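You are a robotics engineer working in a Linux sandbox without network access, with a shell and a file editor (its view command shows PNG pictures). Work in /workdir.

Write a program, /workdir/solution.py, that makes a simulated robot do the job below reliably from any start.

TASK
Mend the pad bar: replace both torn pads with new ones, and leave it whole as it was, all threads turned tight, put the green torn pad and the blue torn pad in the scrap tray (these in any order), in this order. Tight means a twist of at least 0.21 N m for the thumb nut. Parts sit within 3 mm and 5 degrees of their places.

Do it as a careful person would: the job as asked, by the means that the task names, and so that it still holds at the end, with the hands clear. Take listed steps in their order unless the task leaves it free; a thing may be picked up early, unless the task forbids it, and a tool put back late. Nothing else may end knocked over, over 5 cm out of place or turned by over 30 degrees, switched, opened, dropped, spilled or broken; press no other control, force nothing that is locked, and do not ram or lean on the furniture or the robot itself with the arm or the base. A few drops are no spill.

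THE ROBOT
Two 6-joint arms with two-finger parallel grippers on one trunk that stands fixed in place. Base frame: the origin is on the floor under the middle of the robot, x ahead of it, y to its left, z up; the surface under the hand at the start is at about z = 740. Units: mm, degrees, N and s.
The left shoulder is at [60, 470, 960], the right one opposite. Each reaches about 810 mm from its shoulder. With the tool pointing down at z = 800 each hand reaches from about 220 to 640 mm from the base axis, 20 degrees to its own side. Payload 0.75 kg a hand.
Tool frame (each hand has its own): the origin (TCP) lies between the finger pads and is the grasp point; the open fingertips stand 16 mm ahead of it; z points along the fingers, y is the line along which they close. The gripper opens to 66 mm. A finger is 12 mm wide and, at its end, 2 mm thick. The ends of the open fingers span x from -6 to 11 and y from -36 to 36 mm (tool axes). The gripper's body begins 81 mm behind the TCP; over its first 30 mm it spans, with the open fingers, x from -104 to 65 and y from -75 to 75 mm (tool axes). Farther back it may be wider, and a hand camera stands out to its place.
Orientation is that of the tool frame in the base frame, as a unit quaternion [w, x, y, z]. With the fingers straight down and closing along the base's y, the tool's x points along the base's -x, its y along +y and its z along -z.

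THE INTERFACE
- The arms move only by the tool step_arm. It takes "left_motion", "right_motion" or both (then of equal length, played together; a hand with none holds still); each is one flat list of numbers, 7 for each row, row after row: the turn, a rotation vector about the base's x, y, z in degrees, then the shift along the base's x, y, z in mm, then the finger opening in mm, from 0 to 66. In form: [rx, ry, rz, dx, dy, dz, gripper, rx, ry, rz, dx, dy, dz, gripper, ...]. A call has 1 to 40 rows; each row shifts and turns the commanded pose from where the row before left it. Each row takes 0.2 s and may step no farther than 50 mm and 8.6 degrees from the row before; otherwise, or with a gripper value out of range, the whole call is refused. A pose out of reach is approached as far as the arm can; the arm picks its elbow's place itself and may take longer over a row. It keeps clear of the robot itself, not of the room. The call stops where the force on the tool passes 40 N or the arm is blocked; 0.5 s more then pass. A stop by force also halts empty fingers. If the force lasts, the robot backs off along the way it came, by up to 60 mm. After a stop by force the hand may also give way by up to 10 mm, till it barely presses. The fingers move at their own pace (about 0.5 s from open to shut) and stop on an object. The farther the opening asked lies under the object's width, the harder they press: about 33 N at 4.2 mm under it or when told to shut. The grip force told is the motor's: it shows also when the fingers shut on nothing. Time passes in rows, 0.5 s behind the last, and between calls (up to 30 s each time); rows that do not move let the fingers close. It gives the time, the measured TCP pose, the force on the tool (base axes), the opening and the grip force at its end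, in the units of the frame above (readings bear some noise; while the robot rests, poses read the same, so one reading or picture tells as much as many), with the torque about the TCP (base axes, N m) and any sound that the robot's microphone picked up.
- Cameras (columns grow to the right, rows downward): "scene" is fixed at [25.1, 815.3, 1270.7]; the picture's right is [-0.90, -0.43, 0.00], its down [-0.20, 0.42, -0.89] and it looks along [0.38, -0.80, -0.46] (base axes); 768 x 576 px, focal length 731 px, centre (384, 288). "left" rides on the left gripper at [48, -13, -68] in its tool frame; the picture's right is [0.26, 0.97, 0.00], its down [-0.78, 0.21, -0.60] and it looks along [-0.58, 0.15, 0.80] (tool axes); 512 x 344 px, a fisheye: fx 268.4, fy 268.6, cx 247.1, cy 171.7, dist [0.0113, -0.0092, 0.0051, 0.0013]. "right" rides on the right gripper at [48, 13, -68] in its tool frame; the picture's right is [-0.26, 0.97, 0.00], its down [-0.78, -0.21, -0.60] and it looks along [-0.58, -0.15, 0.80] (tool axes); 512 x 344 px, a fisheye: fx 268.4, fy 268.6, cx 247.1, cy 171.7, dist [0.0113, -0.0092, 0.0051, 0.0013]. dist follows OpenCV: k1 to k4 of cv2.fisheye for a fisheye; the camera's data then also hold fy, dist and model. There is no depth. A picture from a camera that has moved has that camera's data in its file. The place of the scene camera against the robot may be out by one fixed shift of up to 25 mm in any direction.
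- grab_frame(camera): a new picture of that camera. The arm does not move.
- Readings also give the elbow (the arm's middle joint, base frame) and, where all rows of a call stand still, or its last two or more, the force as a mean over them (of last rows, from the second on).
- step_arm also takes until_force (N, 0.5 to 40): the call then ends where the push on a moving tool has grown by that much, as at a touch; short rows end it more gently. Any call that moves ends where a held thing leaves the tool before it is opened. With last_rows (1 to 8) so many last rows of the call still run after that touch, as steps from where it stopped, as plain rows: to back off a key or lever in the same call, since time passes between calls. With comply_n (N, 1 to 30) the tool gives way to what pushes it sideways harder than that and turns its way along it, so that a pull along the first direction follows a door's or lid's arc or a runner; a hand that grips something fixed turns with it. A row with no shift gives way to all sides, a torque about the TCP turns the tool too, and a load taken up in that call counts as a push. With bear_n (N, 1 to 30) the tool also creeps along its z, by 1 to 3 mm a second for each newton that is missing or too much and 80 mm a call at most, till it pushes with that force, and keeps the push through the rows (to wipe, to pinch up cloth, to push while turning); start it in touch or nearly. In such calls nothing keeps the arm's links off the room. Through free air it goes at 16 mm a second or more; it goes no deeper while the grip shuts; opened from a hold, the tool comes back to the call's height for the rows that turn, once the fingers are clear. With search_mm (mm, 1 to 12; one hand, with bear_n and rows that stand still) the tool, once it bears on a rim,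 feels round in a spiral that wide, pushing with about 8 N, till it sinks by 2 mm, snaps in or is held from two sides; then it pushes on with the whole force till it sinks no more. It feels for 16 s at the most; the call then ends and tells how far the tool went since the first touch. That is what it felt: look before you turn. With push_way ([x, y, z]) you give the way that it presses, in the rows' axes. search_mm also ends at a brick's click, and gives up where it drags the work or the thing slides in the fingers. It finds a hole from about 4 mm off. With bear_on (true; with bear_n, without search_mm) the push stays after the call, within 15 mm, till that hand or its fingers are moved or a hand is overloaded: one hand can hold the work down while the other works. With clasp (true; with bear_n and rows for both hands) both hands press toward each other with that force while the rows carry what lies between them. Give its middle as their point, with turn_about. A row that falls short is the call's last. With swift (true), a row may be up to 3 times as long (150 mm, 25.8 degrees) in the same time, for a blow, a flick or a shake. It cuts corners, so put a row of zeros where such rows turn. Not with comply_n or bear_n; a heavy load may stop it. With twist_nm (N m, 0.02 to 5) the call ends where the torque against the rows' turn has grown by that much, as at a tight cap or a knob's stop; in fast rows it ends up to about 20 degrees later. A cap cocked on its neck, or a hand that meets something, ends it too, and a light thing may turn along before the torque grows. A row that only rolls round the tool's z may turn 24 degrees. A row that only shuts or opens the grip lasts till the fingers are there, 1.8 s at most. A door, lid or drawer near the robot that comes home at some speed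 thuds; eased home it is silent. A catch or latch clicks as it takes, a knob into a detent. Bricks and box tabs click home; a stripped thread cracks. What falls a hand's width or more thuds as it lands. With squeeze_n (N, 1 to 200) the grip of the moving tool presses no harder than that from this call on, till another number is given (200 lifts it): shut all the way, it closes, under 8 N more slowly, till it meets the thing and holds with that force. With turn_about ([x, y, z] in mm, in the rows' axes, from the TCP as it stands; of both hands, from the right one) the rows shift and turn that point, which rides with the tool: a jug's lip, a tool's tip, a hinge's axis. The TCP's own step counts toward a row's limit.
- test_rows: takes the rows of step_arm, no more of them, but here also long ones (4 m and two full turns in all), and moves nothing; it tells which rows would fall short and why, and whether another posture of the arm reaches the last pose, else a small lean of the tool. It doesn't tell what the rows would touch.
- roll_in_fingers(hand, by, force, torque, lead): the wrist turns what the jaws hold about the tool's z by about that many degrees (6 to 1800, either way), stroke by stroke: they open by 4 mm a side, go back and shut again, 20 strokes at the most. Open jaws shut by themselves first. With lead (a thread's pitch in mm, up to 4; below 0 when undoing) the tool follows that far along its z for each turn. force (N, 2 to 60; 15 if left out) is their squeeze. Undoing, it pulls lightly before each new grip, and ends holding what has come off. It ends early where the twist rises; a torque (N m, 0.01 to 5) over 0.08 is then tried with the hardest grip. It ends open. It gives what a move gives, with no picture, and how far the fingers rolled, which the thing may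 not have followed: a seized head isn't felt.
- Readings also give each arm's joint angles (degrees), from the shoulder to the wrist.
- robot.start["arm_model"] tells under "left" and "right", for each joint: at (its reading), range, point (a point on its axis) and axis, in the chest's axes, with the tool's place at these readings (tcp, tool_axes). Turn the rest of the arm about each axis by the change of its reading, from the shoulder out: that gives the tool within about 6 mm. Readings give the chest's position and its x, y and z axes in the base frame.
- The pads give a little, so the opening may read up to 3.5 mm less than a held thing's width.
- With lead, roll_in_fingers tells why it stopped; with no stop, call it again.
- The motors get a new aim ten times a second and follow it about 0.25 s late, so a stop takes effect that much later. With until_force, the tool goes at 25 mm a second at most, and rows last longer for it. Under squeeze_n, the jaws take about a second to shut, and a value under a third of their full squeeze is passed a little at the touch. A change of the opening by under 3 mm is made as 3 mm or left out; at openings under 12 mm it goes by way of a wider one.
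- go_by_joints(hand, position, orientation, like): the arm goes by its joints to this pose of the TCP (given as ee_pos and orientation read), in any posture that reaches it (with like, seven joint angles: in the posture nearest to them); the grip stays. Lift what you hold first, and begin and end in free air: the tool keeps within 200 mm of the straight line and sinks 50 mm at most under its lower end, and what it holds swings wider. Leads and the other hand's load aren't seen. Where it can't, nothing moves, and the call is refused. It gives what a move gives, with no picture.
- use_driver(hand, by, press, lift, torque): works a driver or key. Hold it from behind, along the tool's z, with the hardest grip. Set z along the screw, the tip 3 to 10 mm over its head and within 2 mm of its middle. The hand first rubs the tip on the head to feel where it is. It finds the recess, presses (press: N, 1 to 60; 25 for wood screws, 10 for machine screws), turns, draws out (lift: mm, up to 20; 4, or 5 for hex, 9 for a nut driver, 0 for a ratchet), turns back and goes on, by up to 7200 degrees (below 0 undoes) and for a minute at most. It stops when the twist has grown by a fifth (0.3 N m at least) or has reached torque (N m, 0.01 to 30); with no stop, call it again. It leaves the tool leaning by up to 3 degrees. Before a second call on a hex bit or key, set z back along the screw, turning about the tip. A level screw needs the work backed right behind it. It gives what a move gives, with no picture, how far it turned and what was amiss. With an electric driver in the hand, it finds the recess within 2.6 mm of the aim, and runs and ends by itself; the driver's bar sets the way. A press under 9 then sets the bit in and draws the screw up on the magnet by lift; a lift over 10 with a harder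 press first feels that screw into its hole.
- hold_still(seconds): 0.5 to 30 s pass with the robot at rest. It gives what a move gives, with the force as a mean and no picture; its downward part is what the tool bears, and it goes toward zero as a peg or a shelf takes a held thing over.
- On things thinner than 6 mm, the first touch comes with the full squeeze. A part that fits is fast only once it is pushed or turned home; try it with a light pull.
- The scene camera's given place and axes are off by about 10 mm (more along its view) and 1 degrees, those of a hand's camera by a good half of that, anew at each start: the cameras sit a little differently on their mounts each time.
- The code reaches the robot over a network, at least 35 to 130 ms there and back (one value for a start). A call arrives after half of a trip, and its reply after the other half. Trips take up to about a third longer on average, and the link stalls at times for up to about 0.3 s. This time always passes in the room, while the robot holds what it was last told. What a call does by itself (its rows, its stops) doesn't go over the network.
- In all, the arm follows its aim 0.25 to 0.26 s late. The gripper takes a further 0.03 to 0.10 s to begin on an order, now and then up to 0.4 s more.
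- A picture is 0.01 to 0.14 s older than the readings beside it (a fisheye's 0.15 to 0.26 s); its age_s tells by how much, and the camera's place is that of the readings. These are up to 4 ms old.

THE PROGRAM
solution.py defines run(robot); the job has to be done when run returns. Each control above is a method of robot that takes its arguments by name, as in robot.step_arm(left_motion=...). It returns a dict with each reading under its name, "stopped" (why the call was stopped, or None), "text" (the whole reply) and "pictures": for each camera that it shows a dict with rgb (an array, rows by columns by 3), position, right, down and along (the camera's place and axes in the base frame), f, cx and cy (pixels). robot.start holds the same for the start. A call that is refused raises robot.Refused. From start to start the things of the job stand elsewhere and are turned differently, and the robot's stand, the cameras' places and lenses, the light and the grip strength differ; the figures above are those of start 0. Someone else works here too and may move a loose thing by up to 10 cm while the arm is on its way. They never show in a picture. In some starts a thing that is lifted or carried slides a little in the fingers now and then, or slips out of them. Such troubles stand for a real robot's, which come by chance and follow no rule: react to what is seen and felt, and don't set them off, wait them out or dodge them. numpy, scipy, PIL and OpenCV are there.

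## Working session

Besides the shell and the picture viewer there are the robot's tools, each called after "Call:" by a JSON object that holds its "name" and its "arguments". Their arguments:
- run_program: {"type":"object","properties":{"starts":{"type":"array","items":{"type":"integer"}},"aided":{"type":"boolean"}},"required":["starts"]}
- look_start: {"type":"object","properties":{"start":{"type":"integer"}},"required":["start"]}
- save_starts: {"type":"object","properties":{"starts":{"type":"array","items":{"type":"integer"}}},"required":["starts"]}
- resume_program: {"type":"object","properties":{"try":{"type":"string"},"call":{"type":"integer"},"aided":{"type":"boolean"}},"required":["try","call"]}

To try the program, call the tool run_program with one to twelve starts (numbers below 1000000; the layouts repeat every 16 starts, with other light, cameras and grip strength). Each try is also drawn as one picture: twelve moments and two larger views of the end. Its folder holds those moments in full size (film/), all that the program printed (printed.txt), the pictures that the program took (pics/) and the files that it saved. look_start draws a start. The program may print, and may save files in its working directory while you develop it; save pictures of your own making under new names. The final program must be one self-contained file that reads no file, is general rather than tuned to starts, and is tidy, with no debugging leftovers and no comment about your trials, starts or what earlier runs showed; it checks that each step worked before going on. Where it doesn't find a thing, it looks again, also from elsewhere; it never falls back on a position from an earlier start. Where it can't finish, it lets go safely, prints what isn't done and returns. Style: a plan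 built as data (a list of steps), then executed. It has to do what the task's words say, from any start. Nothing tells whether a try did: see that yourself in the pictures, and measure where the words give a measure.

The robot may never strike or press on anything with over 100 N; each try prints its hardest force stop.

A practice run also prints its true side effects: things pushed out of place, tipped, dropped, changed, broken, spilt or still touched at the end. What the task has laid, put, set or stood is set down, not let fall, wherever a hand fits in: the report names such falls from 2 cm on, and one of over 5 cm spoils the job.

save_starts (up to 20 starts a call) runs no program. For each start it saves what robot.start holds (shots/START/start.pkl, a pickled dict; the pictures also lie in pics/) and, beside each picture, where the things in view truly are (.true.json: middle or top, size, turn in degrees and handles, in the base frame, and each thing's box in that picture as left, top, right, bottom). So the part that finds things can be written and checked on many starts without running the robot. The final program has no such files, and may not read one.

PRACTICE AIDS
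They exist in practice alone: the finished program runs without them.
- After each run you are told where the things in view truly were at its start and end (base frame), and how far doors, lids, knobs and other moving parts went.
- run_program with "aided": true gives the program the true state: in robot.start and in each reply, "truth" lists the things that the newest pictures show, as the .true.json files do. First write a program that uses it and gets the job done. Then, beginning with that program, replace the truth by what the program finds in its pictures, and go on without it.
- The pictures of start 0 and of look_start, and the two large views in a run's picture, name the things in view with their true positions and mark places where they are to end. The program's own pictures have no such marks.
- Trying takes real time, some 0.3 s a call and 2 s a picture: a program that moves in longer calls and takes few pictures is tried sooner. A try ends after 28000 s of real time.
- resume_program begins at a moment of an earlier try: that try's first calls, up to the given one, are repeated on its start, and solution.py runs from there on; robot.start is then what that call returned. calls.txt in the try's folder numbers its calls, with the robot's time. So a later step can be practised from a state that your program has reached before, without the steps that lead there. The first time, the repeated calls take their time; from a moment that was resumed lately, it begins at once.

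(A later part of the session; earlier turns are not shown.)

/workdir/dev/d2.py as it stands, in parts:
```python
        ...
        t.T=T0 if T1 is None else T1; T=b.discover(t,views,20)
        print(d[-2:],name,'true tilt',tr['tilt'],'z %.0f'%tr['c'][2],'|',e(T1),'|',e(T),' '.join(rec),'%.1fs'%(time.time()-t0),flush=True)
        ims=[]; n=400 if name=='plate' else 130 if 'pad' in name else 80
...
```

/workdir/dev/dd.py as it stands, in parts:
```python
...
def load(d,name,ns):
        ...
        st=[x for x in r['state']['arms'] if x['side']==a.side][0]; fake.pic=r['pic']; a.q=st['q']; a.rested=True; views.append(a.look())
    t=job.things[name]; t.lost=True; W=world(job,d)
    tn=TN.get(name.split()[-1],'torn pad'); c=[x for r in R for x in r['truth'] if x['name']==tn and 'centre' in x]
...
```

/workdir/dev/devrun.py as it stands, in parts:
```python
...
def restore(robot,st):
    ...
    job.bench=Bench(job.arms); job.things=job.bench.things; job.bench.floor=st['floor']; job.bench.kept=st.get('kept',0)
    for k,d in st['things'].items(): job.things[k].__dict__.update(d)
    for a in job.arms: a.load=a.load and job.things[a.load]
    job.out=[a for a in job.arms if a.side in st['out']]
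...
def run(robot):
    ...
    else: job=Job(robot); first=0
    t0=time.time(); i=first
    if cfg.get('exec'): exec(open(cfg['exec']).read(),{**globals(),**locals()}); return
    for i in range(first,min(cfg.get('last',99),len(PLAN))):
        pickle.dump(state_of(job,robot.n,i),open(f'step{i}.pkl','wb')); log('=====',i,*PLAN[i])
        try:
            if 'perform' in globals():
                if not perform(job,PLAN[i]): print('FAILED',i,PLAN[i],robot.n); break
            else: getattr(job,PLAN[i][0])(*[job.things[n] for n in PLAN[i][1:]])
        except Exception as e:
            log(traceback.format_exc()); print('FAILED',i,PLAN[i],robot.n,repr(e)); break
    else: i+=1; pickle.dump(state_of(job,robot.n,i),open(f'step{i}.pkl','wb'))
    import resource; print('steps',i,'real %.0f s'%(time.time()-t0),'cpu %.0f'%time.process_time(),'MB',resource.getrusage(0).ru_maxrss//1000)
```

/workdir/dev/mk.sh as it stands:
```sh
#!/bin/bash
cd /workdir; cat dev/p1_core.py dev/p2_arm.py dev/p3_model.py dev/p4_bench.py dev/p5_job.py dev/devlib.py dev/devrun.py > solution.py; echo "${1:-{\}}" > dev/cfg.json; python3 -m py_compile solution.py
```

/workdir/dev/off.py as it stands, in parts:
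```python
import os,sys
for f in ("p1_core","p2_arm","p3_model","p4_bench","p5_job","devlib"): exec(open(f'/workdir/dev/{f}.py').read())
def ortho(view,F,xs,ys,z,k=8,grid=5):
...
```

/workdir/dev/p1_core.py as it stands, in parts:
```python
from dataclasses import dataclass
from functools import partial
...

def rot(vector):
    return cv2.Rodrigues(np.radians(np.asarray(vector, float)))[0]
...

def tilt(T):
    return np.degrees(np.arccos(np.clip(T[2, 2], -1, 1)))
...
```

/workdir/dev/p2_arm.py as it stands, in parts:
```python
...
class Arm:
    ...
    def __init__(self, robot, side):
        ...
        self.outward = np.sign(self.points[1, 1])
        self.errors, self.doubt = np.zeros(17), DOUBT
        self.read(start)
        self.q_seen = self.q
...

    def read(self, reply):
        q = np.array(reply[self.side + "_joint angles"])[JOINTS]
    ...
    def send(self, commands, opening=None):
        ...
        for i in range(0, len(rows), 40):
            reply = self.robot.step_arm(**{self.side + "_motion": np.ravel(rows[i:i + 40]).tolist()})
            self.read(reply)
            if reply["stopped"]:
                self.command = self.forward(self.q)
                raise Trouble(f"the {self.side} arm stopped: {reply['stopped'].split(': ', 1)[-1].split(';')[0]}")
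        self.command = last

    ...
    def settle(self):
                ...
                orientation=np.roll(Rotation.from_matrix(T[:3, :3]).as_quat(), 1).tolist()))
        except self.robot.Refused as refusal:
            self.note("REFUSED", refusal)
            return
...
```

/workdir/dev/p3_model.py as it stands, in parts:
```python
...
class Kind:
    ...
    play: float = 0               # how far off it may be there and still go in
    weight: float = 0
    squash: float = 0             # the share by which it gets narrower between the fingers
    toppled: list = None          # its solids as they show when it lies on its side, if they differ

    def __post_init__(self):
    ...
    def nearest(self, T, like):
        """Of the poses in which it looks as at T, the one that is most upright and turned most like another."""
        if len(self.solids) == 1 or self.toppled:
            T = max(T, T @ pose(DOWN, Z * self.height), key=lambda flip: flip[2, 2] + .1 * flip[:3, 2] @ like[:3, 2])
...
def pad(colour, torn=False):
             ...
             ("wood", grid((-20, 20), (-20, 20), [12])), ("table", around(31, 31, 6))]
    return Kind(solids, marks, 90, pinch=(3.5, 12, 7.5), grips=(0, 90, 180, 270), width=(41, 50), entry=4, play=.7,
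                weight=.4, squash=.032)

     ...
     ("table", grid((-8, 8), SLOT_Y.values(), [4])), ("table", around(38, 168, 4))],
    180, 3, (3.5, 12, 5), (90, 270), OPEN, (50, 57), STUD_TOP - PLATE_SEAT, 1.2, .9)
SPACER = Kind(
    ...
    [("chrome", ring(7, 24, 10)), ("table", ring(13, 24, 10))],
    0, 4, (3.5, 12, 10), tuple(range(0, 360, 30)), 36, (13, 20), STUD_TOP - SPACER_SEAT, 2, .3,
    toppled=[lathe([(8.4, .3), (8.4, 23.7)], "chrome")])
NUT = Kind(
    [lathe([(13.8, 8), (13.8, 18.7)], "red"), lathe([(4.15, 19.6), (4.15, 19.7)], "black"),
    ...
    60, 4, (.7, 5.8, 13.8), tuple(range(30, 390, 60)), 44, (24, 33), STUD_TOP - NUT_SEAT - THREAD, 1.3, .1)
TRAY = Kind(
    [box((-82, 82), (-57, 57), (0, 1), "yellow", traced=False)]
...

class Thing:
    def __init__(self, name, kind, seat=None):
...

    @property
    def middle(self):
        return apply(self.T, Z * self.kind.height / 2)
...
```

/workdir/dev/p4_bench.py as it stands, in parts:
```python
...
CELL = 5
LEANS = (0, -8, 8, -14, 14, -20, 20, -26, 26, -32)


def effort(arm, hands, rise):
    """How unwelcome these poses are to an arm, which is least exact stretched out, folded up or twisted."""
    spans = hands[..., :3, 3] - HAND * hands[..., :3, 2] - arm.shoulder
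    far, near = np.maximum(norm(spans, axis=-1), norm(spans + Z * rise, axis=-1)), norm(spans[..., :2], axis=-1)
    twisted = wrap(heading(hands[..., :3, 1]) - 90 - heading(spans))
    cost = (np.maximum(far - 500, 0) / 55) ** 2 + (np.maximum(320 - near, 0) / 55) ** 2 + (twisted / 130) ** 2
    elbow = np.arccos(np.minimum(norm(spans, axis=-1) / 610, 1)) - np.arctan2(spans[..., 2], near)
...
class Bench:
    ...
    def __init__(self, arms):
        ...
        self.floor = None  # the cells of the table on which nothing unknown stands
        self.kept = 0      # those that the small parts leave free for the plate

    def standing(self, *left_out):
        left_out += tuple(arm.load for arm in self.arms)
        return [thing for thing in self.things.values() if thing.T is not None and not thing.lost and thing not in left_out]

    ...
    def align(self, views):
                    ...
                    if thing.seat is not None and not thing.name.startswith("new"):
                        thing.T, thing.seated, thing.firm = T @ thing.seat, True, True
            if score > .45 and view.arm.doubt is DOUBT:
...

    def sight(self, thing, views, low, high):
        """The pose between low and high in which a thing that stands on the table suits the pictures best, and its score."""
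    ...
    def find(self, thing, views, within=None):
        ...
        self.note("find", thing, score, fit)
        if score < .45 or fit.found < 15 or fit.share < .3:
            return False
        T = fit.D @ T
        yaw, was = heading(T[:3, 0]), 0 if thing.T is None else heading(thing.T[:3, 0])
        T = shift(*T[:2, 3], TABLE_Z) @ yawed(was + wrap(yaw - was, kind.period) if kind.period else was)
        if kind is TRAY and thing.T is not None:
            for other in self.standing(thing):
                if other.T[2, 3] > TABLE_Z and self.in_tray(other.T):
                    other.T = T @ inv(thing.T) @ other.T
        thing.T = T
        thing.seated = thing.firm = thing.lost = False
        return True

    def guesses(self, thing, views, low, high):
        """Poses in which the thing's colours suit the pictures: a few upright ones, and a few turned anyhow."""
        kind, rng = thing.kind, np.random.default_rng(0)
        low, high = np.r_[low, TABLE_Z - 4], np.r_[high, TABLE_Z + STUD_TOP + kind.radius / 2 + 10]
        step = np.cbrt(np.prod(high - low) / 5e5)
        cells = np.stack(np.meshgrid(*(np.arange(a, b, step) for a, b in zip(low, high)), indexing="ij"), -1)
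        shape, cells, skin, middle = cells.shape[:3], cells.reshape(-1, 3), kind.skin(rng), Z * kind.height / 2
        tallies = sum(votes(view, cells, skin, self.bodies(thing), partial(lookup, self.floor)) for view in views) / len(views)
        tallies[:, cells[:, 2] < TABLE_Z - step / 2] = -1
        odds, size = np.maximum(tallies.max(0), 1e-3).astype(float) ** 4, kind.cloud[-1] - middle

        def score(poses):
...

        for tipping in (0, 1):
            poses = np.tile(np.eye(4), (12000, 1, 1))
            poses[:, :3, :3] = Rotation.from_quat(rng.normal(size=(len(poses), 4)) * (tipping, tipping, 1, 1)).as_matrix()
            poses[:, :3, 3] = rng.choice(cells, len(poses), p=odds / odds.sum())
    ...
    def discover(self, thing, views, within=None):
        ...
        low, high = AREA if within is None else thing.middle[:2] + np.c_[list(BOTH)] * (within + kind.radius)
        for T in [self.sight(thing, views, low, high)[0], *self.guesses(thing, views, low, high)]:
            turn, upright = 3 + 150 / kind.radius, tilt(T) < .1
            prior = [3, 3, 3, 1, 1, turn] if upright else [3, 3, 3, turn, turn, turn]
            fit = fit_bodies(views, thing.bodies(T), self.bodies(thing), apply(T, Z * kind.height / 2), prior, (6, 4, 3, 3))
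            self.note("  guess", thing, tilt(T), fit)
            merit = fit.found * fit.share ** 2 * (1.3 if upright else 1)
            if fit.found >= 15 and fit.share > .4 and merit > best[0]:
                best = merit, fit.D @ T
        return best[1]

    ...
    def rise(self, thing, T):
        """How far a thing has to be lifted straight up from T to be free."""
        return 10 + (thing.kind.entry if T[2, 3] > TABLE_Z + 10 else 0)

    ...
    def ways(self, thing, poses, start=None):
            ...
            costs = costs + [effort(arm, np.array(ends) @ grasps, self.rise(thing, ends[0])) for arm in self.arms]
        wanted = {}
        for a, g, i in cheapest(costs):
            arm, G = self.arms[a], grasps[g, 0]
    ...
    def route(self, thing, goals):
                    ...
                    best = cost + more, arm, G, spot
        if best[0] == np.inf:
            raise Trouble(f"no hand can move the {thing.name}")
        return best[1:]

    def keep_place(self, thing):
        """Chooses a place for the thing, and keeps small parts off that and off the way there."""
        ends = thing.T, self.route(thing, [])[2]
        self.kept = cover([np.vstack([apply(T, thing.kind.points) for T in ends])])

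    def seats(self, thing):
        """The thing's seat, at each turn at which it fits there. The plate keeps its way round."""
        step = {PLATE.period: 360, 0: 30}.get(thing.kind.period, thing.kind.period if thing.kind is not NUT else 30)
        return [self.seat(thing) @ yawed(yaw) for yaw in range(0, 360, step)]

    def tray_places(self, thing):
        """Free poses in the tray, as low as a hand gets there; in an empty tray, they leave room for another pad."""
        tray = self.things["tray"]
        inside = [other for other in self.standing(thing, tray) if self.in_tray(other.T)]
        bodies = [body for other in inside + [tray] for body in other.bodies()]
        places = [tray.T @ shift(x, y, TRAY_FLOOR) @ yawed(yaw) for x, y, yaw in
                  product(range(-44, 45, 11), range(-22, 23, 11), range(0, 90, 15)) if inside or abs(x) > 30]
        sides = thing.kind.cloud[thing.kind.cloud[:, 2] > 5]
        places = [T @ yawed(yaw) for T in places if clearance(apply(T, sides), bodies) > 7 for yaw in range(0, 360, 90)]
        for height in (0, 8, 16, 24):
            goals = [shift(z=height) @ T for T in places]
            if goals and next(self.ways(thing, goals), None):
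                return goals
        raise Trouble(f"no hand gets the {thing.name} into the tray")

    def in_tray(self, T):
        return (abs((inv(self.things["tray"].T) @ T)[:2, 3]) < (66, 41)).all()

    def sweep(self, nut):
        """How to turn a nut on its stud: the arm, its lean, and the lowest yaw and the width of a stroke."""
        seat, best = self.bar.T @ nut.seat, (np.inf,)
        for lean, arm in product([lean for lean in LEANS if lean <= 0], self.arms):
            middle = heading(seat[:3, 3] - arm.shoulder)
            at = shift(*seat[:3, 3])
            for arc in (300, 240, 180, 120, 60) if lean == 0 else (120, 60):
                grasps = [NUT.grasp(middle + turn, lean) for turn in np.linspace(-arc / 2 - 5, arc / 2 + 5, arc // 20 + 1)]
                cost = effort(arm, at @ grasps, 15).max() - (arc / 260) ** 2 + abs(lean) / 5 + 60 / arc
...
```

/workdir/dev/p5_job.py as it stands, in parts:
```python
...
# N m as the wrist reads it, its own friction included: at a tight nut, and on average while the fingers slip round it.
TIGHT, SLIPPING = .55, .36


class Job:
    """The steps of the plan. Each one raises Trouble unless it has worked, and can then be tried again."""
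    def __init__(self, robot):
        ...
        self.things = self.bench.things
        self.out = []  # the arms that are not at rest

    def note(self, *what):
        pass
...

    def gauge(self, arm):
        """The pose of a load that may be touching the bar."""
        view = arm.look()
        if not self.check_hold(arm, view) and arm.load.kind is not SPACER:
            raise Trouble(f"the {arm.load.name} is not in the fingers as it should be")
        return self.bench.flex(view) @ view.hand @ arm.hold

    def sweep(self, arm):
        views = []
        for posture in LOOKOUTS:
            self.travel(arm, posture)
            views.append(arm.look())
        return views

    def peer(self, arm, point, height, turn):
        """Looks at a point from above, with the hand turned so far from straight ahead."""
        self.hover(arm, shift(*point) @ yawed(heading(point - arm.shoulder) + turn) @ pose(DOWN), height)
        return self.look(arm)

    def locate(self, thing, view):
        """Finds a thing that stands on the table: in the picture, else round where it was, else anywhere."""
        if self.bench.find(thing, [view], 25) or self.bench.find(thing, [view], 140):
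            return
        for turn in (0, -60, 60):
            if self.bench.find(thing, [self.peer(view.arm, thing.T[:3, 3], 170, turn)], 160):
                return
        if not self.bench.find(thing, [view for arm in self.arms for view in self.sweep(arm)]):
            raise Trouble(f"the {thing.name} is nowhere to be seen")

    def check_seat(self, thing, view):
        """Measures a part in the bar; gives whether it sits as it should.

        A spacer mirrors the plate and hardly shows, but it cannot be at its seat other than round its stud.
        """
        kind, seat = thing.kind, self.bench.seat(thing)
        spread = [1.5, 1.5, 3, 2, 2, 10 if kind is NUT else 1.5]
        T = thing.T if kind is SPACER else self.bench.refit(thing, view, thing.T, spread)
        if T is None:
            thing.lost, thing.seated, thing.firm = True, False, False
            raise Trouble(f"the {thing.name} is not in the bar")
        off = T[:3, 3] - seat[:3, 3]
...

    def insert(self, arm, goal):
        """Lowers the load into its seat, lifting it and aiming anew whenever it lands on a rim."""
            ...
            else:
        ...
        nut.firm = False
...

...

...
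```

```bash
cd /workdir; cat > /tmp/ed.py <<'E'
exec(open('/workdir/dev/e.py').read())
# ---------------- model
edit('p3_model.py',
'''    weight: float = 0
''','''    slack: float = 0              # how far above its seat it may seem to be when it is in
    weight: float = 0
''',
'''    toppled: list = None          # its solids as they show when it lies on its side, if they differ
''','''    toppled: list = None          # its solids as they show when it has toppled, if they differ
    flips: bool = False           # it is the same upside down
''',
'entry=4, play=.7,\n                weight=.4','entry=4, play=.7,\n                slack=1.1, weight=.4',
'STUD_TOP - PLATE_SEAT, 1.2, .9)','STUD_TOP - PLATE_SEAT, 1.2, 2, .9, flips=True)',
'''STUD_TOP - SPACER_SEAT, 2, .3,
    toppled=[lathe([(8.4, .3), (8.4, 23.7)], "chrome")])''','''STUD_TOP - SPACER_SEAT, 2, 5, .3,
    toppled=[lathe([(8.4, .3), (8.4, 23.7)], "chrome")], flips=True)''',
'if len(self.solids) == 1 or self.toppled:','if self.flips:')
block('p3_model.py','NUT = Kind(','TRAY = Kind(','''KNOB = [lathe([(13.8, 8), (13.8, 18.7)], "red"), lathe([(4.15, 19.6), (4.15, 19.7)], "black")] + [
    lathe([(5, 8), (5, 18.7)], "red", 11 * rot(Z * a)[:2, 0], 12) for a in range(30, 390, 60)]
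NUT = Kind(
    KNOB + [lathe([(7, 0), (7, 8)])],
    [("red", ring(9, 17, 8)), ("red", apply(yawed(30), ring(14.3, 19, 6))), ("table", ring(23, 14, 10))],
    60, 4, (.7, 5.8, 13.8), tuple(range(30, 390, 60)), 44, (24, 33), STUD_TOP - NUT_SEAT - THREAD, 1.3, 2, .1,
    toppled=KNOB + [lathe([(7.5, 0), (7.5, 8)], "wood")])
''')
block('p3_model.py','class Thing:','    @property\n    def middle','''# Where a thing can be. In the bar it is at its seat or right over it; of a lost one, only its last pose is known.
IN_BAR, ON_TABLE, IN_TRAY, ASTRAY, LOST = "in the bar", "on the table", "in the tray", "astray", "lost"


class Thing:
    def __init__(self, name, kind, seat=None):
        self.name, self.kind, self.seat = name, kind, seat
        self.T, self.place = None, LOST
        self.firm = False  # it sits at its seat and its pose is sure, so it serves as a landmark
        self.undone = 0.0  # the degrees by which a nut on its stud is short of tight

    def put(self, T, place):
        self.T, self.place, self.firm = T, place, False

''')
# ---------------- arm
edit('p2_arm.py','''        self.errors, self.doubt = np.zeros(17), DOUBT
        self.read(start)''','''        self.errors, self.doubt = np.zeros(17), DOUBT
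        self.read(start)''',
'''    def read(self, reply):''','''    def bottom(self):
        """The height of the load's lowest point."""
        return apply(self.T @ self.hold, self.load.kind.points)[:, 2].min()

    def read(self, reply):''')
# ---------------- bench
edit('p4_bench.py',
'''if thing.T is not None and not thing.lost and thing not in left_out]''','''if thing.place != LOST and thing not in left_out]''',
'''                        thing.T, thing.seated, thing.firm = T @ thing.seat, True, True''','''                        thing.T, thing.place, thing.firm = T @ thing.seat, IN_BAR, True''',
'''        self.kept = 0      # those that the small parts leave free for the plate
''','''        self.kept = 0      # those that the small parts leave free for the plate
        self.whim = 0      # how much chance goes into the choice of a grasp, so that one that has failed is not repeated
        self.rng = np.random.default_rng(0)
''',
'''kind, rng = thing.kind, np.random.default_rng(0)''','''kind, rng = thing.kind, self.rng''',
'''    def sight(self, thing, views, low, high):''','''    def recentre(self):
        """Moves all that is reckoned so that the shoulders lie as near as can be to their given places."""
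        given, found = np.array([(arm.points[1], arm.shoulder) for arm in self.arms]).transpose(1, 0, 2) * (1, 1, 0)
        D = shift(*given.mean(0)) @ yawed(heading(given[0] - given[1]) - heading(found[0] - found[1])) @ shift(*-found.mean(0))
        for arm in self.arms:
            arm.realign(D)
        for thing in self.standing():
            thing.T = D @ thing.T

    def sight(self, thing, views, low, high):''')
block('p4_bench.py','        if score < .45 or fit.found < 15','    def guesses','''        if score < .45 or fit.found < 15 or fit.share < .3:
            return False
        self.stand(thing, fit.D @ T)
        return True

    def stand(self, thing, T):
        """Takes it that a thing stands on the table at about T. What is in the tray goes with it."""
        T = level(T if thing.T is None else thing.kind.nearest(T, thing.T), TABLE_Z)
        for other in self.standing() if thing.kind is TRAY else ():
            if other.place == IN_TRAY:
                other.T = T @ inv(thing.T) @ other.T
        thing.put(T, ON_TABLE)

    def judge(self, thing, T):
        """Takes it that a thing lies at T, and sets down what sort of place that is."""
        if thing.kind is TRAY or tilt(T) < 5 and T[2, 3] < TABLE_Z + 4 and not self.in_tray(T):
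            return self.stand(thing, T)
        off = gap(thing.kind.nearest(self.bar.T @ thing.seat, T), T)
        if norm(off[:2]) < 5 and norm(off[3:]) < 2 + 300 / thing.kind.radius and abs(off[2]) < thing.kind.entry + 10:
            return thing.put(T, IN_BAR)
        scrapped = thing.name.startswith("torn") and self.in_tray(T) and T[2, 3] < TABLE_Z + 35
        thing.put(T, IN_TRAY if scrapped else ASTRAY)

''')
edit('p4_bench.py','''        for T in [self.sight(thing, views, low, high)[0], *self.guesses(thing, views, low, high)]:''',
'''        for T in [self.sight(thing, views, low, high)[0], *(self.guesses(thing, views, low, high) if kind.grips else ())]:''',
'''            if fit.found >= 15 and fit.share > .4 and merit > best[0]:
                best = merit, fit.D @ T
''','''            sunk = apply(fit.D @ T, kind.points)[:, 2].min() < TABLE_Z - 4.5
            if fit.found >= 15 and fit.share > .4 and merit > best[0] and not sunk:
                best = merit, kind.nearest(fit.D @ T, thing.T)
''',
'''        return 10 + (thing.kind.entry if T[2, 3] > TABLE_Z + 10 else 0)''','''        return 10 + (thing.kind.entry if T[2, 3] > TABLE_Z + BASE_TOP - 5 else 0)''',
'''        wanted = {}
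''','''        costs, wanted = costs + self.rng.uniform(0, self.whim, (*costs.shape[:2], 1)), {}
''',
'''        if best[0] == np.inf:
            raise Trouble(f"no hand can move the {thing.name}")
        return best[1:]
''','''        if best[0] == np.inf:
            thing.place = ASTRAY if thing.place == ON_TABLE else thing.place
            raise Trouble(f"no hand can move the {thing.name}")
        return best[1:]

    def rescue(self, thing):
        """The arm and grasp for a thing that lies astray. The plate can also be taken by a web between its holes."""
        kind = thing.kind
        yaws, ys = ((0, 90, 180, 270), (0, -64, 64)) if kind is PLATE else (kind.grips, [0])
        grasps = np.array([shift(y=y) @ kind.grasp(yaw, lean) for y, yaw, lean in product(ys, yaws, range(-180, 180, 10))])
        hands = thing.T @ grasps
        slant, against = (np.degrees(np.arccos(np.clip(-T[:, 2, 2], -1, 1))) for T in (hands, grasps))
        costs = np.where(slant > SLANT, np.inf, slant / 12 + against / 30 + np.maximum(against - SLANT, 0) / 8)
        costs += abs(hands[:, 2, 1]) * 6 + (abs(grasps[:, 1, 3]) / 25 + abs(grasps[:, 1, 1]) if kind is PLATE else 0)
        costs = costs + [effort(arm, hands, 30) + self.rng.uniform(0, self.whim, len(hands)) for arm in self.arms]
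        best = (np.inf,)
        for a, g in cheapest(costs, 150):
            arm, way = self.arms[a], [shift(*upward(hands[g]) * far) @ hands[g] for far in (0, 12, 25)]
            points = np.vstack([hand_points(hand, kind.opening) for hand in way])
            room = min(self.room(points, thing), clearance(points, thing.bodies()) - 1)
            cost = costs[a, g] + max(3 - room, 0)
            if room > -4 and cost < best[0] and all(arm.posture(hand) is not None for hand in way):
                best = cost, arm, grasps[g]
        if best[0] == np.inf:
            raise Trouble(f"no hand gets at the {thing.name}")
        return best[1:]

    def landing(self, arm):
        """A free pose on the table for an arm's load, tipped only where the hand cannot slant enough to right it."""
        thing, G = arm.load, inv(arm.hold)
        axis, against = np.cross(Z, G[:3, 2]), 180 - tilt(G)
        for slant in (SLANT, 30, 15):
            lie = pose(rot(axis / (norm(axis) + 1e-9) * max(against - slant, 0)))
            lie = shift(z=-apply(lie, thing.kind.points)[:, 2].min()) @ lie
            proud = max(1 - hand_points(lie @ G, thing.kind.opening)[:, 2].min(), 0)
            spot = self.spot(arm, thing, shift(z=proud) @ lie @ G)[1]
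            if spot is not None:
                return spot @ lie
        raise Trouble(f"there is no place for the {thing.name}")
''',
'''LEANS = (0, -8, 8, -14, 14, -20, 20, -26, 26, -32)
''','''LEANS = (0, -8, 8, -14, 14, -20, 20, -26, 26, -32)
SLANT = 42  # the most that a hand slants, to right a thing that has fallen


def upward(hand):
    """The steepest way along which open fingers come and go."""
    way = Z - hand[:3, 1] * hand[2, 1]
    return way / norm(way)
''',
'''if self.in_tray(other.T)]
        bodies''','''if other.place == IN_TRAY]
        bodies''')
edit('p1_core.py','''def tilt(T):''','''def level(T, z):
    """T set upright at height z."""
    return shift(*T[:2, 3], z) @ yawed(heading(T[:3, 0]))


def tilt(T):''')
edit('devrun.py','''    for k,d in st['things'].items(): job.things[k].__dict__.update(d)
''','''    job.sweeps=0
    for k,d in st['things'].items():
        t=job.things[k]; t.__dict__.update(d)
        if 'place' not in d: t.place=LOST if t.T is None or t.lost else ON_TABLE if t.T[2,3]<742 else IN_BAR if t.T[2,3]>755 or t.kind is BASE else IN_TRAY
    job.things['bar'].place=LOST if job.things['bar'].T is None else IN_BAR
''')
E
python3 /tmp/ed.py; cat > /tmp/new5.py <<'E'
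exec(open('/workdir/dev/e.py').read())
edit('p5_job.py','''        self.out = []  # the arms that are not at rest
''','''        self.out = []    # the arms that are not at rest
        self.sweeps = 0  # how often the whole table has been looked over
''')
block('p5_job.py','    def gauge(self','    def insert(self','''    def gauge(self, arm):
        """The pose of a load that may be touching the bar."""
        view = arm.look()
        self.check_hold(arm, view)
        return self.bench.flex(view) @ view.hand @ arm.hold

    def sweep(self, arm):
        """Pictures of the table from an arm's lookouts, which lie a little differently each time."""
        swing, roll = ((0, 0), (7, 30), (3, -30))[self.sweeps // len(self.arms) % 3]
        self.sweeps += 1
        views = []
        for posture in LOOKOUTS + (swing, 0, 0, 0, 0, roll):
            self.travel(arm, posture)
            views.append(arm.look())
        return views

    def peer(self, arm, point, height, turn, back=0.0):
        """Looks at a point from above and from so far back, with the hand turned so far from straight ahead."""
        self.hover(arm, shift(*point) @ yawed(heading(point - arm.shoulder) + turn) @ pose(DOWN, -X * back), height)
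        return self.look(arm)

    def nearest_arm(self, thing):
        return min(self.arms, key=lambda arm: abs(norm(thing.middle - arm.shoulder) - 400))

    def circle(self, thing, height):
        """Pictures of a thing's place from three sides."""
        point = np.r_[thing.middle[:2], TABLE_Z]
        return [self.peer(self.nearest_arm(thing), point, height, turn, height * .45) for turn in (-85, 0, 85)]

    def locate(self, thing, view):
        """Finds a thing that was left on the table in a picture of its place."""
        if not (self.bench.find(thing, [view], 25) or self.bench.find(thing, [view], 140)):
            thing.put(thing.T, LOST)
            raise Trouble(f"the {thing.name} is not where it was")

    def hunt(self, thing):
        """Finds a lost thing, round where it was or else anywhere, and has a close look at how it lies."""
        views, last = self.circle(thing, 190), thing.T
        T = self.bench.discover(thing, views, 150)
        if T is None:
            views = [view for arm in self.arms for view in self.sweep(arm)]
            T = self.bench.discover(thing, views)
        if T is not None:
            thing.put(T, ASTRAY)
            T = self.bench.discover(thing, self.circle(thing, 110), 25)
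            thing.put(last, LOST)
        if T is None:
            raise Trouble(f"the {thing.name} is nowhere to be seen")
        self.bench.judge(thing, T)
        self.note("FOUND", thing.name, thing.place, T[:3, 3], tilt(T))

    def check_seat(self, thing, view):
        """Measures a part in the bar; gives whether it sits as it should.

        A spacer mirrors the plate and hardly shows, but it cannot be at its seat other than round its stud.
        """
        kind, seat = thing.kind, self.bench.seat(thing)
        spread = [1.5, 1.5, 3, 2, 2, 10 if kind is NUT else 1.5]
        T = thing.T if kind is SPACER else self.bench.refit(thing, view, thing.T, spread)
        if T is None:
            thing.put(thing.T, LOST)
            raise Trouble(f"the {thing.name} is not in the bar")
        off = T[:3, 3] - seat[:3, 3]
        self.note("seat", thing.name, off, tilt(T))
        seated = norm(off[:2]) < 2 and off[2] < 2.2 and tilt(T) < 1 + 60 / kind.radius
        thing.put(level(T, seat[2, 3]) if seated else T, IN_BAR)
        thing.firm = seated and kind not in (NUT, SPACER)
        return seated

    def survey(self):
        """Calibrates each hand's camera, ties each arm to the bar and finds all loose things."""
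        views, self.out = [], list(self.arms)
        self.retire(*self.arms)
        for thing in self.things.values():
            thing.put(None, LOST)
        for arm in self.arms:
            arm.errors, arm.doubt = np.zeros_like(arm.errors), DOUBT
        for arm in self.arms:
            for posture in LOOKOUTS[[2, 1, 3, 4]]:
                self.travel(arm, posture)
                if arm.calibrate_camera():
                    break
            else:
                raise Trouble(f"the {arm.side} camera does not see its fingers")
            own = self.sweep(arm)
            if self.bench.align(own) < 2:
                raise Trouble(f"the {arm.side} camera does not find the bar")
            views += own
            if not self.bench.find(self.things["leaflet"], views):
                raise Trouble("the leaflet is nowhere to be seen")
            for y, height, turn in ((0, 190, 0), (60, 140, 70), (-60, 140, -70)):
                views.append(self.peer(arm, apply(self.bench.bar.T, (0, y + 40 * arm.outward, 0)), height, turn))
        self.bench.recentre()
        for name in ("tray", "new green pad", "new blue pad"):
            if not self.bench.find(self.things[name], views):
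                views += [view for arm in self.arms for view in self.sweep(arm)]
                if not self.bench.find(self.things[name], views):
                    raise Trouble(f"the {name} is nowhere to be seen")
        self.bench.map_floor(views)
        self.bench.keep_place(self.things["plate"])

    # ---- taking and putting

    def descend(self, arm, thing, hand):
        """Brings the open fingers down round the thing."""
        kind = thing.kind
        far = 30 if thing.place == ASTRAY else min(kind.height - kind.pinch[2], 18) + 20 - kind.pinch[1]
        arm.grip(self.bench.opening(thing, thing.T))
        arm.approach(shift(*upward(hand) * far) @ hand, 2)
        arm.move(hand, 4, free=False)
        arm.approach(hand, 1.5, 3, 4)
        if norm(arm.p - hand[:3, 3]) > (6 if thing.place == ASTRAY else 4):
            raise Trouble(f"the fingers do not get round the {thing.name}")

    def pinch(self, arm, thing, hand):
        """Closes the fingers, which are about at the hand's pose, on the thing."""
        arm.hold = arm.caught = shift(y=-(inv(arm.T) @ hand)[1, 3]) @ inv(arm.T) @ thing.T
        arm.grip(0)
        low, high = (SHUT, OPEN) if thing.place == ASTRAY else thing.kind.width
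        if not low < arm.width < high:
            thing.put(thing.T, thing.place if thing.place == IN_BAR else LOST)
            raise Trouble(f"the fingers did not close on the {thing.name}")

    def take(self, thing, goals):
        """Picks a thing up; gives the arm and where it is to take it, which is one of the goals or on the way to them."""
        for _ in range(5):
            arm, G, end = self.bench.route(thing, goals(thing))
            was = thing.T
            self.hover(arm, was @ G, 50)
            (self.check_seat if thing.place == IN_BAR else self.locate)(thing, self.look(arm))
            moved = gap(was, thing.T)
            if norm(moved[:3]) < 8 and norm(moved[3:]) < 6:
                break
        else:
            raise Trouble(f"the {thing.name} does not stay where it is seen")
        self.descend(arm, thing, thing.T @ G)
        self.note("take", thing.name, arm.side, gap(thing.T @ G, arm.T))
        self.pinch(arm, thing, thing.T @ G)
        if not self.pull(arm, thing):
            raise Trouble(f"the {thing.name} is stuck")
        return arm, end

    def pull(self, arm, thing):
        """Lifts what the fingers have closed on straight up, till it is free; lowers it again if it sticks."""
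        start, rise = arm.T, self.bench.rise(thing, thing.T)
        arm.load, thing.firm = thing, False
        for height in {PLATE: (14, rise), NUT: (rise,)}.get(thing.kind, ()) if thing.place == IN_BAR else ():
            arm.move(shift(z=height) @ start, 3, free=False)
            T = self.gauge(arm)
            self.note("pull", height, gap(thing.T, T))
            if T[2, 3] - thing.T[2, 3] < height - 9 or tilt(T) > tilt(thing.T) + 2 + 150 / thing.kind.radius:
                arm.move(shift(z=-2) @ start, 3, free=False)
                arm.load = None
                return False
        if arm.p[2] < start[2, 3] + rise - 4:
            arm.move(shift(z=rise) @ start, 4, free=False)
        self.lift(arm, 15)
        self.look(arm)
        return True

    def hoist(self, arm):
        """Lifts the load slowly over the studs, whatever it has been caught on."""
        for _ in range(2):
            self.lift(arm, max(TABLE_Z + STUD_TOP + 15 - arm.bottom(), 3), 4)
            self.look(arm)

    def right(self, thing):
        """Picks up a thing that lies astray, and sets it down at a free place."""
        arm, G = self.bench.rescue(thing)
        self.hover(arm, thing.T @ G, 60)
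        T = self.bench.refit(thing, self.look(arm), thing.T, [2, 2, 1.5, 2, 2, 2])
        try:
            if T is None:
                raise Trouble(f"the {thing.name} is not where it was")
            thing.T = T
            self.descend(arm, thing, T @ G)
        except Trouble:
            thing.place = LOST
            raise
        self.note("right", thing.name, arm.side, G[:3, 3], rotvec(G[:3, :3] @ DOWN), 180 - tilt(T @ G), gap(T @ G, arm.T))
        self.pinch(arm, thing, T @ G)
        arm.load = thing
        self.hoist(arm)
        self.park(arm)

    def release(self, arm, thing):
        arm.load = None
        arm.grip(self.bench.opening(thing, thing.T))
        arm.move(shift(*upward(arm.T) * 15) @ arm.T, 5, free=False)
        self.lift(arm, 35)

    def set_down(self, arm, goal, place):
        thing, hand = arm.load, goal @ inv(arm.hold)
        arm.approach(shift(z=8) @ hand, 2.5)
        arm.move(shift(z=-2.5) @ hand, 2.5, free=False)
        self.note("down", thing.name, gap(hand, arm.T), arm.force)
        if arm.p[2] - hand[2, 3] > 12:
            raise Trouble(f"the {thing.name} does not get down to its place")
        thing.put(goal, place)
        self.release(arm, thing)

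    def park(self, arm, spot=None):
        """Sets the load down on the table, at a free place if none is given. One that is left tipped has to be sought."""
        thing, spot = arm.load, self.bench.landing(arm) if spot is None else spot
        self.hover(arm, spot @ inv(arm.hold), 45)
        if not self.bench.vacant(self.look(arm), thing, spot):
            raise Trouble(f"something stands where the {thing.name} was to go")
        self.set_down(arm, spot, ON_TABLE if tilt(spot) < 10 else LOST)
        if thing.place == ON_TABLE:
            self.locate(thing, self.look(arm))

    def bring(self, thing, goals):
        """Picks a thing up in a grasp that reaches one of the goals, passing it over the table if need be."""
        for _ in range(4):
            arm, end = self.take(thing, goals)
            if end[2, 3] > TABLE_Z:
                return arm, end
            self.park(arm, end)
        raise Trouble(f"the {thing.name} cannot be brought any nearer")

''')
edit('p5_job.py','slack = min(entry / 6 + attempt / 7, 2)','slack = thing.kind.slack + min(attempt / 7, 1)',
'thing.T = shift(*goal[:3, 3]) @ yawed(heading(T[:3, 0]))\n','thing.put(shift(*goal[:3, 3]) @ yawed(heading(T[:3, 0])), IN_BAR)\n',
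'''        nut.firm = False
''','','self.pinch(arm, nut)','self.pinch(arm, nut, hand(yaw))',
'''        if nut.T[2, 3] < TABLE_Z + 10:
            return
        for arm, turn, arc in self.strokes(nut, 1):''','''        for arm, turn, arc in self.strokes(nut, 1) if nut.place == IN_BAR else ():''',
'''        torques, tight = [0.0] * 10, False
''','''        if nut.place != IN_BAR:
            self.fit(nut)
        torques, tight = [0.0] * 10, False
''')
block('p5_job.py','    def remove(self','    def withdraw','''    def remove(self, thing):
        if thing.place == IN_BAR:
            self.park(*self.take(thing, lambda _: []))

    def fit(self, thing):
        """Puts a part into the bar, unless it sits there already. The plate only goes on over four seated pads."""
        if thing.place == IN_BAR:
            if thing.firm or self.check_seat(thing, self.peer(self.nearest_arm(thing), thing.middle, 80, 0, 20)):
                return
        if thing.kind is PLATE:
            self.remove(thing)
            for name in ("new green pad", "red pad", "white pad", "new blue pad"):
                self.fit(self.things[name])
        thing.undone = TURNS if thing.kind is NUT else 0
        arm, end = self.bring(thing, self.bench.seats)
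        self.insert(arm, end)
        if not self.check_seat(thing, self.look(arm)):
            raise Trouble(f"the {thing.name} does not sit right")

    def start(self, nut):
        """One nut alone, done up tight, would lever the plate's other end up."""
        self.screw(nut, short=TURNS / 3)

    def scrap(self, thing):
        if thing.place == IN_TRAY:
            return
        tray = self.things["tray"]
        arm, goal = self.bring(thing, self.bench.tray_places)
        self.hover(arm, goal @ inv(arm.hold), 45)
        T = self.bench.refit(tray, self.look(arm), tray.T, [5, 5, 1, .3, .3, 2])
        self.note("tray", T is not None and gap(tray.T, T))
        if T is None or norm(gap(tray.T, T)) > 15:
            tray.place = LOST
            raise Trouble("the tray is not where it was")
        self.set_down(arm, shift(*(T @ inv(tray.T) @ goal)[:2, 3], goal[2, 3]) @ pose(goal[:3, :3]), IN_TRAY)
        T = self.bench.refit(thing, self.look(arm), level(thing.T, TABLE_Z + TRAY_FLOOR), [4, 4, 3, 2, 2, 5])
        if T is None or not self.bench.in_tray(T):
            thing.place = LOST
            raise Trouble(f"the {thing.name} is not in the tray")
        thing.T = T

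    def let_go(self):
        """Sets down what a hand holds, or else opens the hand and lifts it clear."""
        for arm in self.out:
            arm.rest()
            thing = arm.load
            if thing and arm.width > SHUT:
                self.hoist(arm)
                self.park(arm)
                continue
            if thing:
                thing.put(arm.T @ arm.hold, LOST)
                arm.load = None
            arm.grip(min(max(arm.opening, arm.width + 10), OPEN))
            self.lift(arm, 40, 5)
            arm.grip(OPEN)

    def recover(self):
        """Frees the hands, finds what is lost and rights what lies astray."""
        self.let_go()
        if self.bench.floor is None:
            return
        if self.things["plate"].place == LOST:
            for thing in self.things.values():
                thing.firm &= thing.kind is BASE
        for thing, _ in product(self.things.values(), range(4)):
            if thing.place == LOST:
                self.hunt(thing)
            if thing.place == ASTRAY:
                self.right(thing)
        for thing in self.things.values():
            if thing.place in (LOST, ASTRAY):
                raise Trouble(f"the {thing.name} does not stand up")

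''')
block('p5_job.py','\n\n\ndef perform',None,'''

def perform(job, step):
    """Does a step, putting things right and trying again where it fails; gives whether it was done."""
    action, *names = step
    for attempt in range(ATTEMPTS):
        job.bench.whim = attempt * .7
        try:
            if attempt:
                job.recover()
            getattr(job, action)(*[job.things[name] for name in names])
            return True
        except Trouble as trouble:
            print(f"{' '.join(step)}: {trouble}")
            job.note("TROUBLE", trouble)
    return False
''')
edit('p5_job.py','TIGHT, SLIPPING = .55, .36\n','TIGHT, SLIPPING = .55, .36\nSHUT = 3.0  # fingers that read less than this hold nothing\nATTEMPTS = 8\n')
edit('p2_arm.py','''            reply = self.robot.step_arm(**{self.side + "_motion": np.ravel(rows[i:i + 40]).tolist()})
''','''            try:
                reply = self.robot.step_arm(**{self.side + "_motion": np.ravel(rows[i:i + 40]).tolist()})
            except self.robot.Refused as refusal:
                self.command = self.forward(self.q)
                raise Trouble(f"the {self.side} arm refused: {refusal}") from None
''')
E
python3 /tmp/new5.py; cat > dev/p6_run.py <<'E'


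def run(robot):
    job = Job(robot)
    for done, step in enumerate(PLAN):
        if not perform(job, step):
            for action in (job.let_go, job.let_go, job.withdraw):
                with suppress(Trouble):
                    action()
            print("Not done:", ", ".join(" ".join(left) for left in PLAN[done:]))
            return
    print("The pad bar is mended and the torn pads are in the scrap tray.")
E
cat > dev/p0_doc.py <<'E'
"""Mends the pad bar: takes it apart, replaces the two torn pads, puts it together tight and scraps the torn pads.

The arms are soft and their readings are off by millimetres and degrees, so all is measured with the hand cameras:
models of the things are fitted to the edges in each picture, and the bar, which is fixed to the table, is the
landmark by which each arm's errors are learnt. The plan is the list PLAN at the end of the file.
"""
E
sed -i 's/^from dataclasses import dataclass$/from contextlib import suppress\nfrom dataclasses import dataclass/' dev/p1_core.py
cat > dev/final.py <<'E'
import re,ast
s='\n'.join(open(f'/workdir/dev/{f}.py').read().rstrip('\n')+'\n'+('\n' if f[:2] in('p1','p2','p3','p4') else '') for f in ("p0_doc","p1_core","p2_arm","p3_model","p4_bench","p5_job"))+open('/workdir/dev/p6_run.py').read()
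s=re.sub(r'    def note\(self, \*what\):\n        pass\n\n','',s)
s=re.sub(r'\n *(self|job)\.note\(.*','',s)
s=re.sub(r'\n *before = gap.*','',s)
s=s.replace('except self.robot.Refused as refusal:\n            return','except self.robot.Refused:\n            return')
s=re.sub(r'\n{4,}','\n\n\n',s).replace('"""\n\nfrom','"""\nfrom')
ast.parse(s); assert 'note' not in s
open('/workdir/solution.py','w').write(s); print(len(s.split('\n')),'lines; longest',max(map(len,s.split('\n'))))
E
python3 dev/final.py; python3 -m pyflakes solution.py 2>&1 | head; grep -n "\.lost\|\.seated" solution.py; sed -i 's/t.lost=True/t.place=LOST/' dev/dd.py;  python3 dev/d2.py nut | sed 's/true tilt/t/; s/  */ /g' | cut -c1-90
```

```text
1833 lines; longest 133
python3.13: No module named pyflakes
87 left nut t 0 z 749 | [0.3 0.3 3. ] tilt 0 | [0.4 0.3 2.8] tilt 0 0:204/0.73 0:209/0.72 
87 right nut t 20 z 771 | [-0.2 -1.6 -2.7] tilt 0 | [-0.2 -1. -1.2] tilt 0 0:7/0.04 0:189/
88 left nut t 0 z 749 | [ 2. -1.1 0.8] tilt 0 | [ 2.2 -0.6 0.6] tilt 0 0:167/0.59 0:166/0.
88 right nut t 90 z 756 | [ 0. -8.6 -5.4] tilt 66 | [ 0.2 -0.2 -0.3] tilt 89 0:65/0.29 0:5
90 left nut t 0 z 749 | [-0.2 -0.8 1.1] tilt 0 | [ 0.2 -0.7 1.4] tilt 0 0:188/0.76 0:192/0
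90 right nut t 180 z 749 | [-0.1 0. -3.2] tilt 0 | None 0:136/0.71 0:119/0.64 0:54/0.26 0:
91 left nut t 0 z 749 | [-0.9 -0.6 0.4] tilt 0 | [-0.5 -0.5 0.9] tilt 0 0:199/0.69 0:191/0
91 right nut t 0 z 769 | [ 0.4 -0.6 -0.5] tilt 0 | [ 0.4 -0.4 0.5] tilt 0 0:6/0.05 0:201/0
94 left nut t 0 z 749 | [-0.1 0.6 0.6] tilt 0 | [-0.1 0.1 1.4] tilt 0 0:180/0.76 0:184/0.7
94 right nut t 41 z 752 | [ 1.3 -1.3 -3.7] tilt 0 | [-0.5 -0.7 -2.3] tilt 0 0:121/0.50 0:1
95 left nut t 0 z 749 | [-0.4 0.5 -0. ] tilt 0 | [-0.1 0.4 0.5] tilt 0 0:210/0.74 0:211/0.
95 right nut t 0 z 769 | [-0.4 -0.6 -1.1] tilt 0 | [-0.2 -0.3 0.3] tilt 0 0:0/0.00 0:204/0
```

```bash
cd /workdir; cat > /tmp/ed.py <<'E'
exec(open('/workdir/dev/e.py').read())
edit('p1_core.py','''def rot(vector):''','''class Stopped(Trouble):
    """An arm has met something, or has lost its load."""


def rot(vector):''')
edit('p2_arm.py','''raise Trouble(f"the {self.side} arm stopped:''','''raise Stopped(f"the {self.side} arm stopped:''')
edit('p4_bench.py','''        for tipping in (0, 1):
''','''        for parts, tipping in (((0, 0, 1, 1), 0), ((1, 1, 0, 0), 0), ((1, 1, 1, 1), 1)):
''','rng.normal(size=(len(poses), 4)) * (tipping, tipping, 1, 1))','rng.normal(size=(len(poses), 4)) * parts)',
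'a few upright ones, and a few turned anyhow.','a few each upright, upside down and turned anyhow.',
'for _ in range(4):\n                for T in poses[:1]','for _ in range(3 + tipping):\n                for T in poses[:1]',
'''            turn, upright = 3 + 150 / kind.radius, tilt(T) < .1
            prior = [3, 3, 3, 1, 1, turn] if upright else [3, 3, 3, turn, turn, turn]
''','''            turn, flat = 3 + 150 / kind.radius, abs(T[2, 2]) > .9999
            prior = [3, 3, 3, 1, 1, turn] if flat else [3, 3, 3, turn, turn, turn]
''','(1.3 if upright else 1)','(1.3 if flat else 1)')
edit('p5_job.py','''        views, self.out = [], list(self.arms)
''','''        views, self.out, self.bench.floor = [], list(self.arms), None
''','''                self.hoist(arm)
                self.park(arm)
                continue
            if thing:
''','''                try:
                    self.hoist(arm)
                except Stopped:
                    pass
                else:
                    self.park(arm)
                    continue
            if thing:
''','"""Sets down what a hand holds, or else opens the hand and lifts it clear."""','"""Sets down what a hand holds. An empty hand, or one whose load is caught fast, opens and rises clear."""')
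edit('devrun.py','''    t0=time.time(); i=first
''','''    t0=time.time(); i=first
    if cfg.get('slip'):
        srng=np.random.default_rng(int(abs(robot.start['left_ee_pos'][0])*100)+cfg.get('seed',0)); send=Arm.send
        due={k:sorted(srng.integers(0,v[1],v[0])) for k,v in cfg['slip'].items()}; cnt={k:0 for k in due}
        def send2(arm,commands,opening=None):
            k=arm.load and next((k for k in due if k in arm.load.name),None)
            if k and opening is None and len(commands)>1 and arm.width>3:
                cnt[k]+=len(commands)
                if due[k] and cnt[k]>due[k][0]:
                    n=max(len(commands)-(cnt[k]-due[k].pop(0))+1,1); due[k]=[x+60 for x in due[k]]; send(arm,commands[:n]); log('SLIP',arm.load.name,(inv(job.bench.bar.T)@arm.T@arm.hold)[:3,3])
                    send(arm,[arm.command]*2,min(arm.width+10,66)); send(arm,[arm.command]*3,0); raise Stopped('injected slip')
            send(arm,commands,opening)
        Arm.send=send2
''')
E
python3 /tmp/ed.py; python3 - <<'E'
import re
L=open('/workdir/runs/044_start65/log.txt').read().split('\n')
for l in L:
    if '=====' in l: print(l)
E
python3 dev/d2.py nut | sed 's/true tilt/t/; s/  */ /g' | cut -c1-70 | grep right
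```

```text
   0     0 ===== 0 survey
  82   117 ===== 1 unscrew left nut
 136   229 ===== 2 remove left spacer
 158   261 ===== 3 unscrew right nut
 215   373 ===== 4 remove right spacer
 236   404 ===== 5 remove plate
 263   448 ===== 6 remove torn green pad
 285   483 ===== 7 remove torn blue pad
 309   522 ===== 8 fit new blue pad
 353   582 ===== 9 fit new green pad
 451   705 ===== 10 fit plate
 540   827 ===== 11 fit left spacer
 653   970 ===== 12 fit right spacer
 681  1005 ===== 13 fit right nut
 704  1039 ===== 14 start right nut
 816  1161 ===== 15 fit left nut
 839  1192 ===== 16 screw left nut
 991  1348 ===== 17 screw right nut
1043  1408 ===== 18 screw left nut
1056  1425 ===== 19 scrap torn green pad
1100  1491 ===== 20 scrap torn blue pad
1148  1575 ===== 21 withdraw
87 right nut t 20 z 771 | [-0.2 -1.6 -2.7] tilt 0 | [-0.1 0.1 1.2] til
88 right nut t 90 z 756 | [ 0.1 -9.4 -6.1] tilt 65 | [ 0.1 -0.1 -0.3] 
90 right nut t 180 z 749 | [-0.1 0. -3.2] tilt 0 | [-0.4 -0.1 1.5] til
91 right nut t 0 z 769 | [ 0.4 -0.6 -0.5] tilt 0 | [ 0.4 -0.4 0.5] til
94 right nut t 41 z 752 | [ 1.3 -1.3 -3.7] tilt 0 | [-0.7 -0.8 -2. ] t
95 right nut t 0 z 769 | [-0.4 -0.6 -1.1] tilt 0 | [-0.2 -0.3 0.1] til
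```

```bash
cd /workdir; dev/mk.sh '{"slip":{"plate":[1,115]}}'
```

```text
(no output)
```

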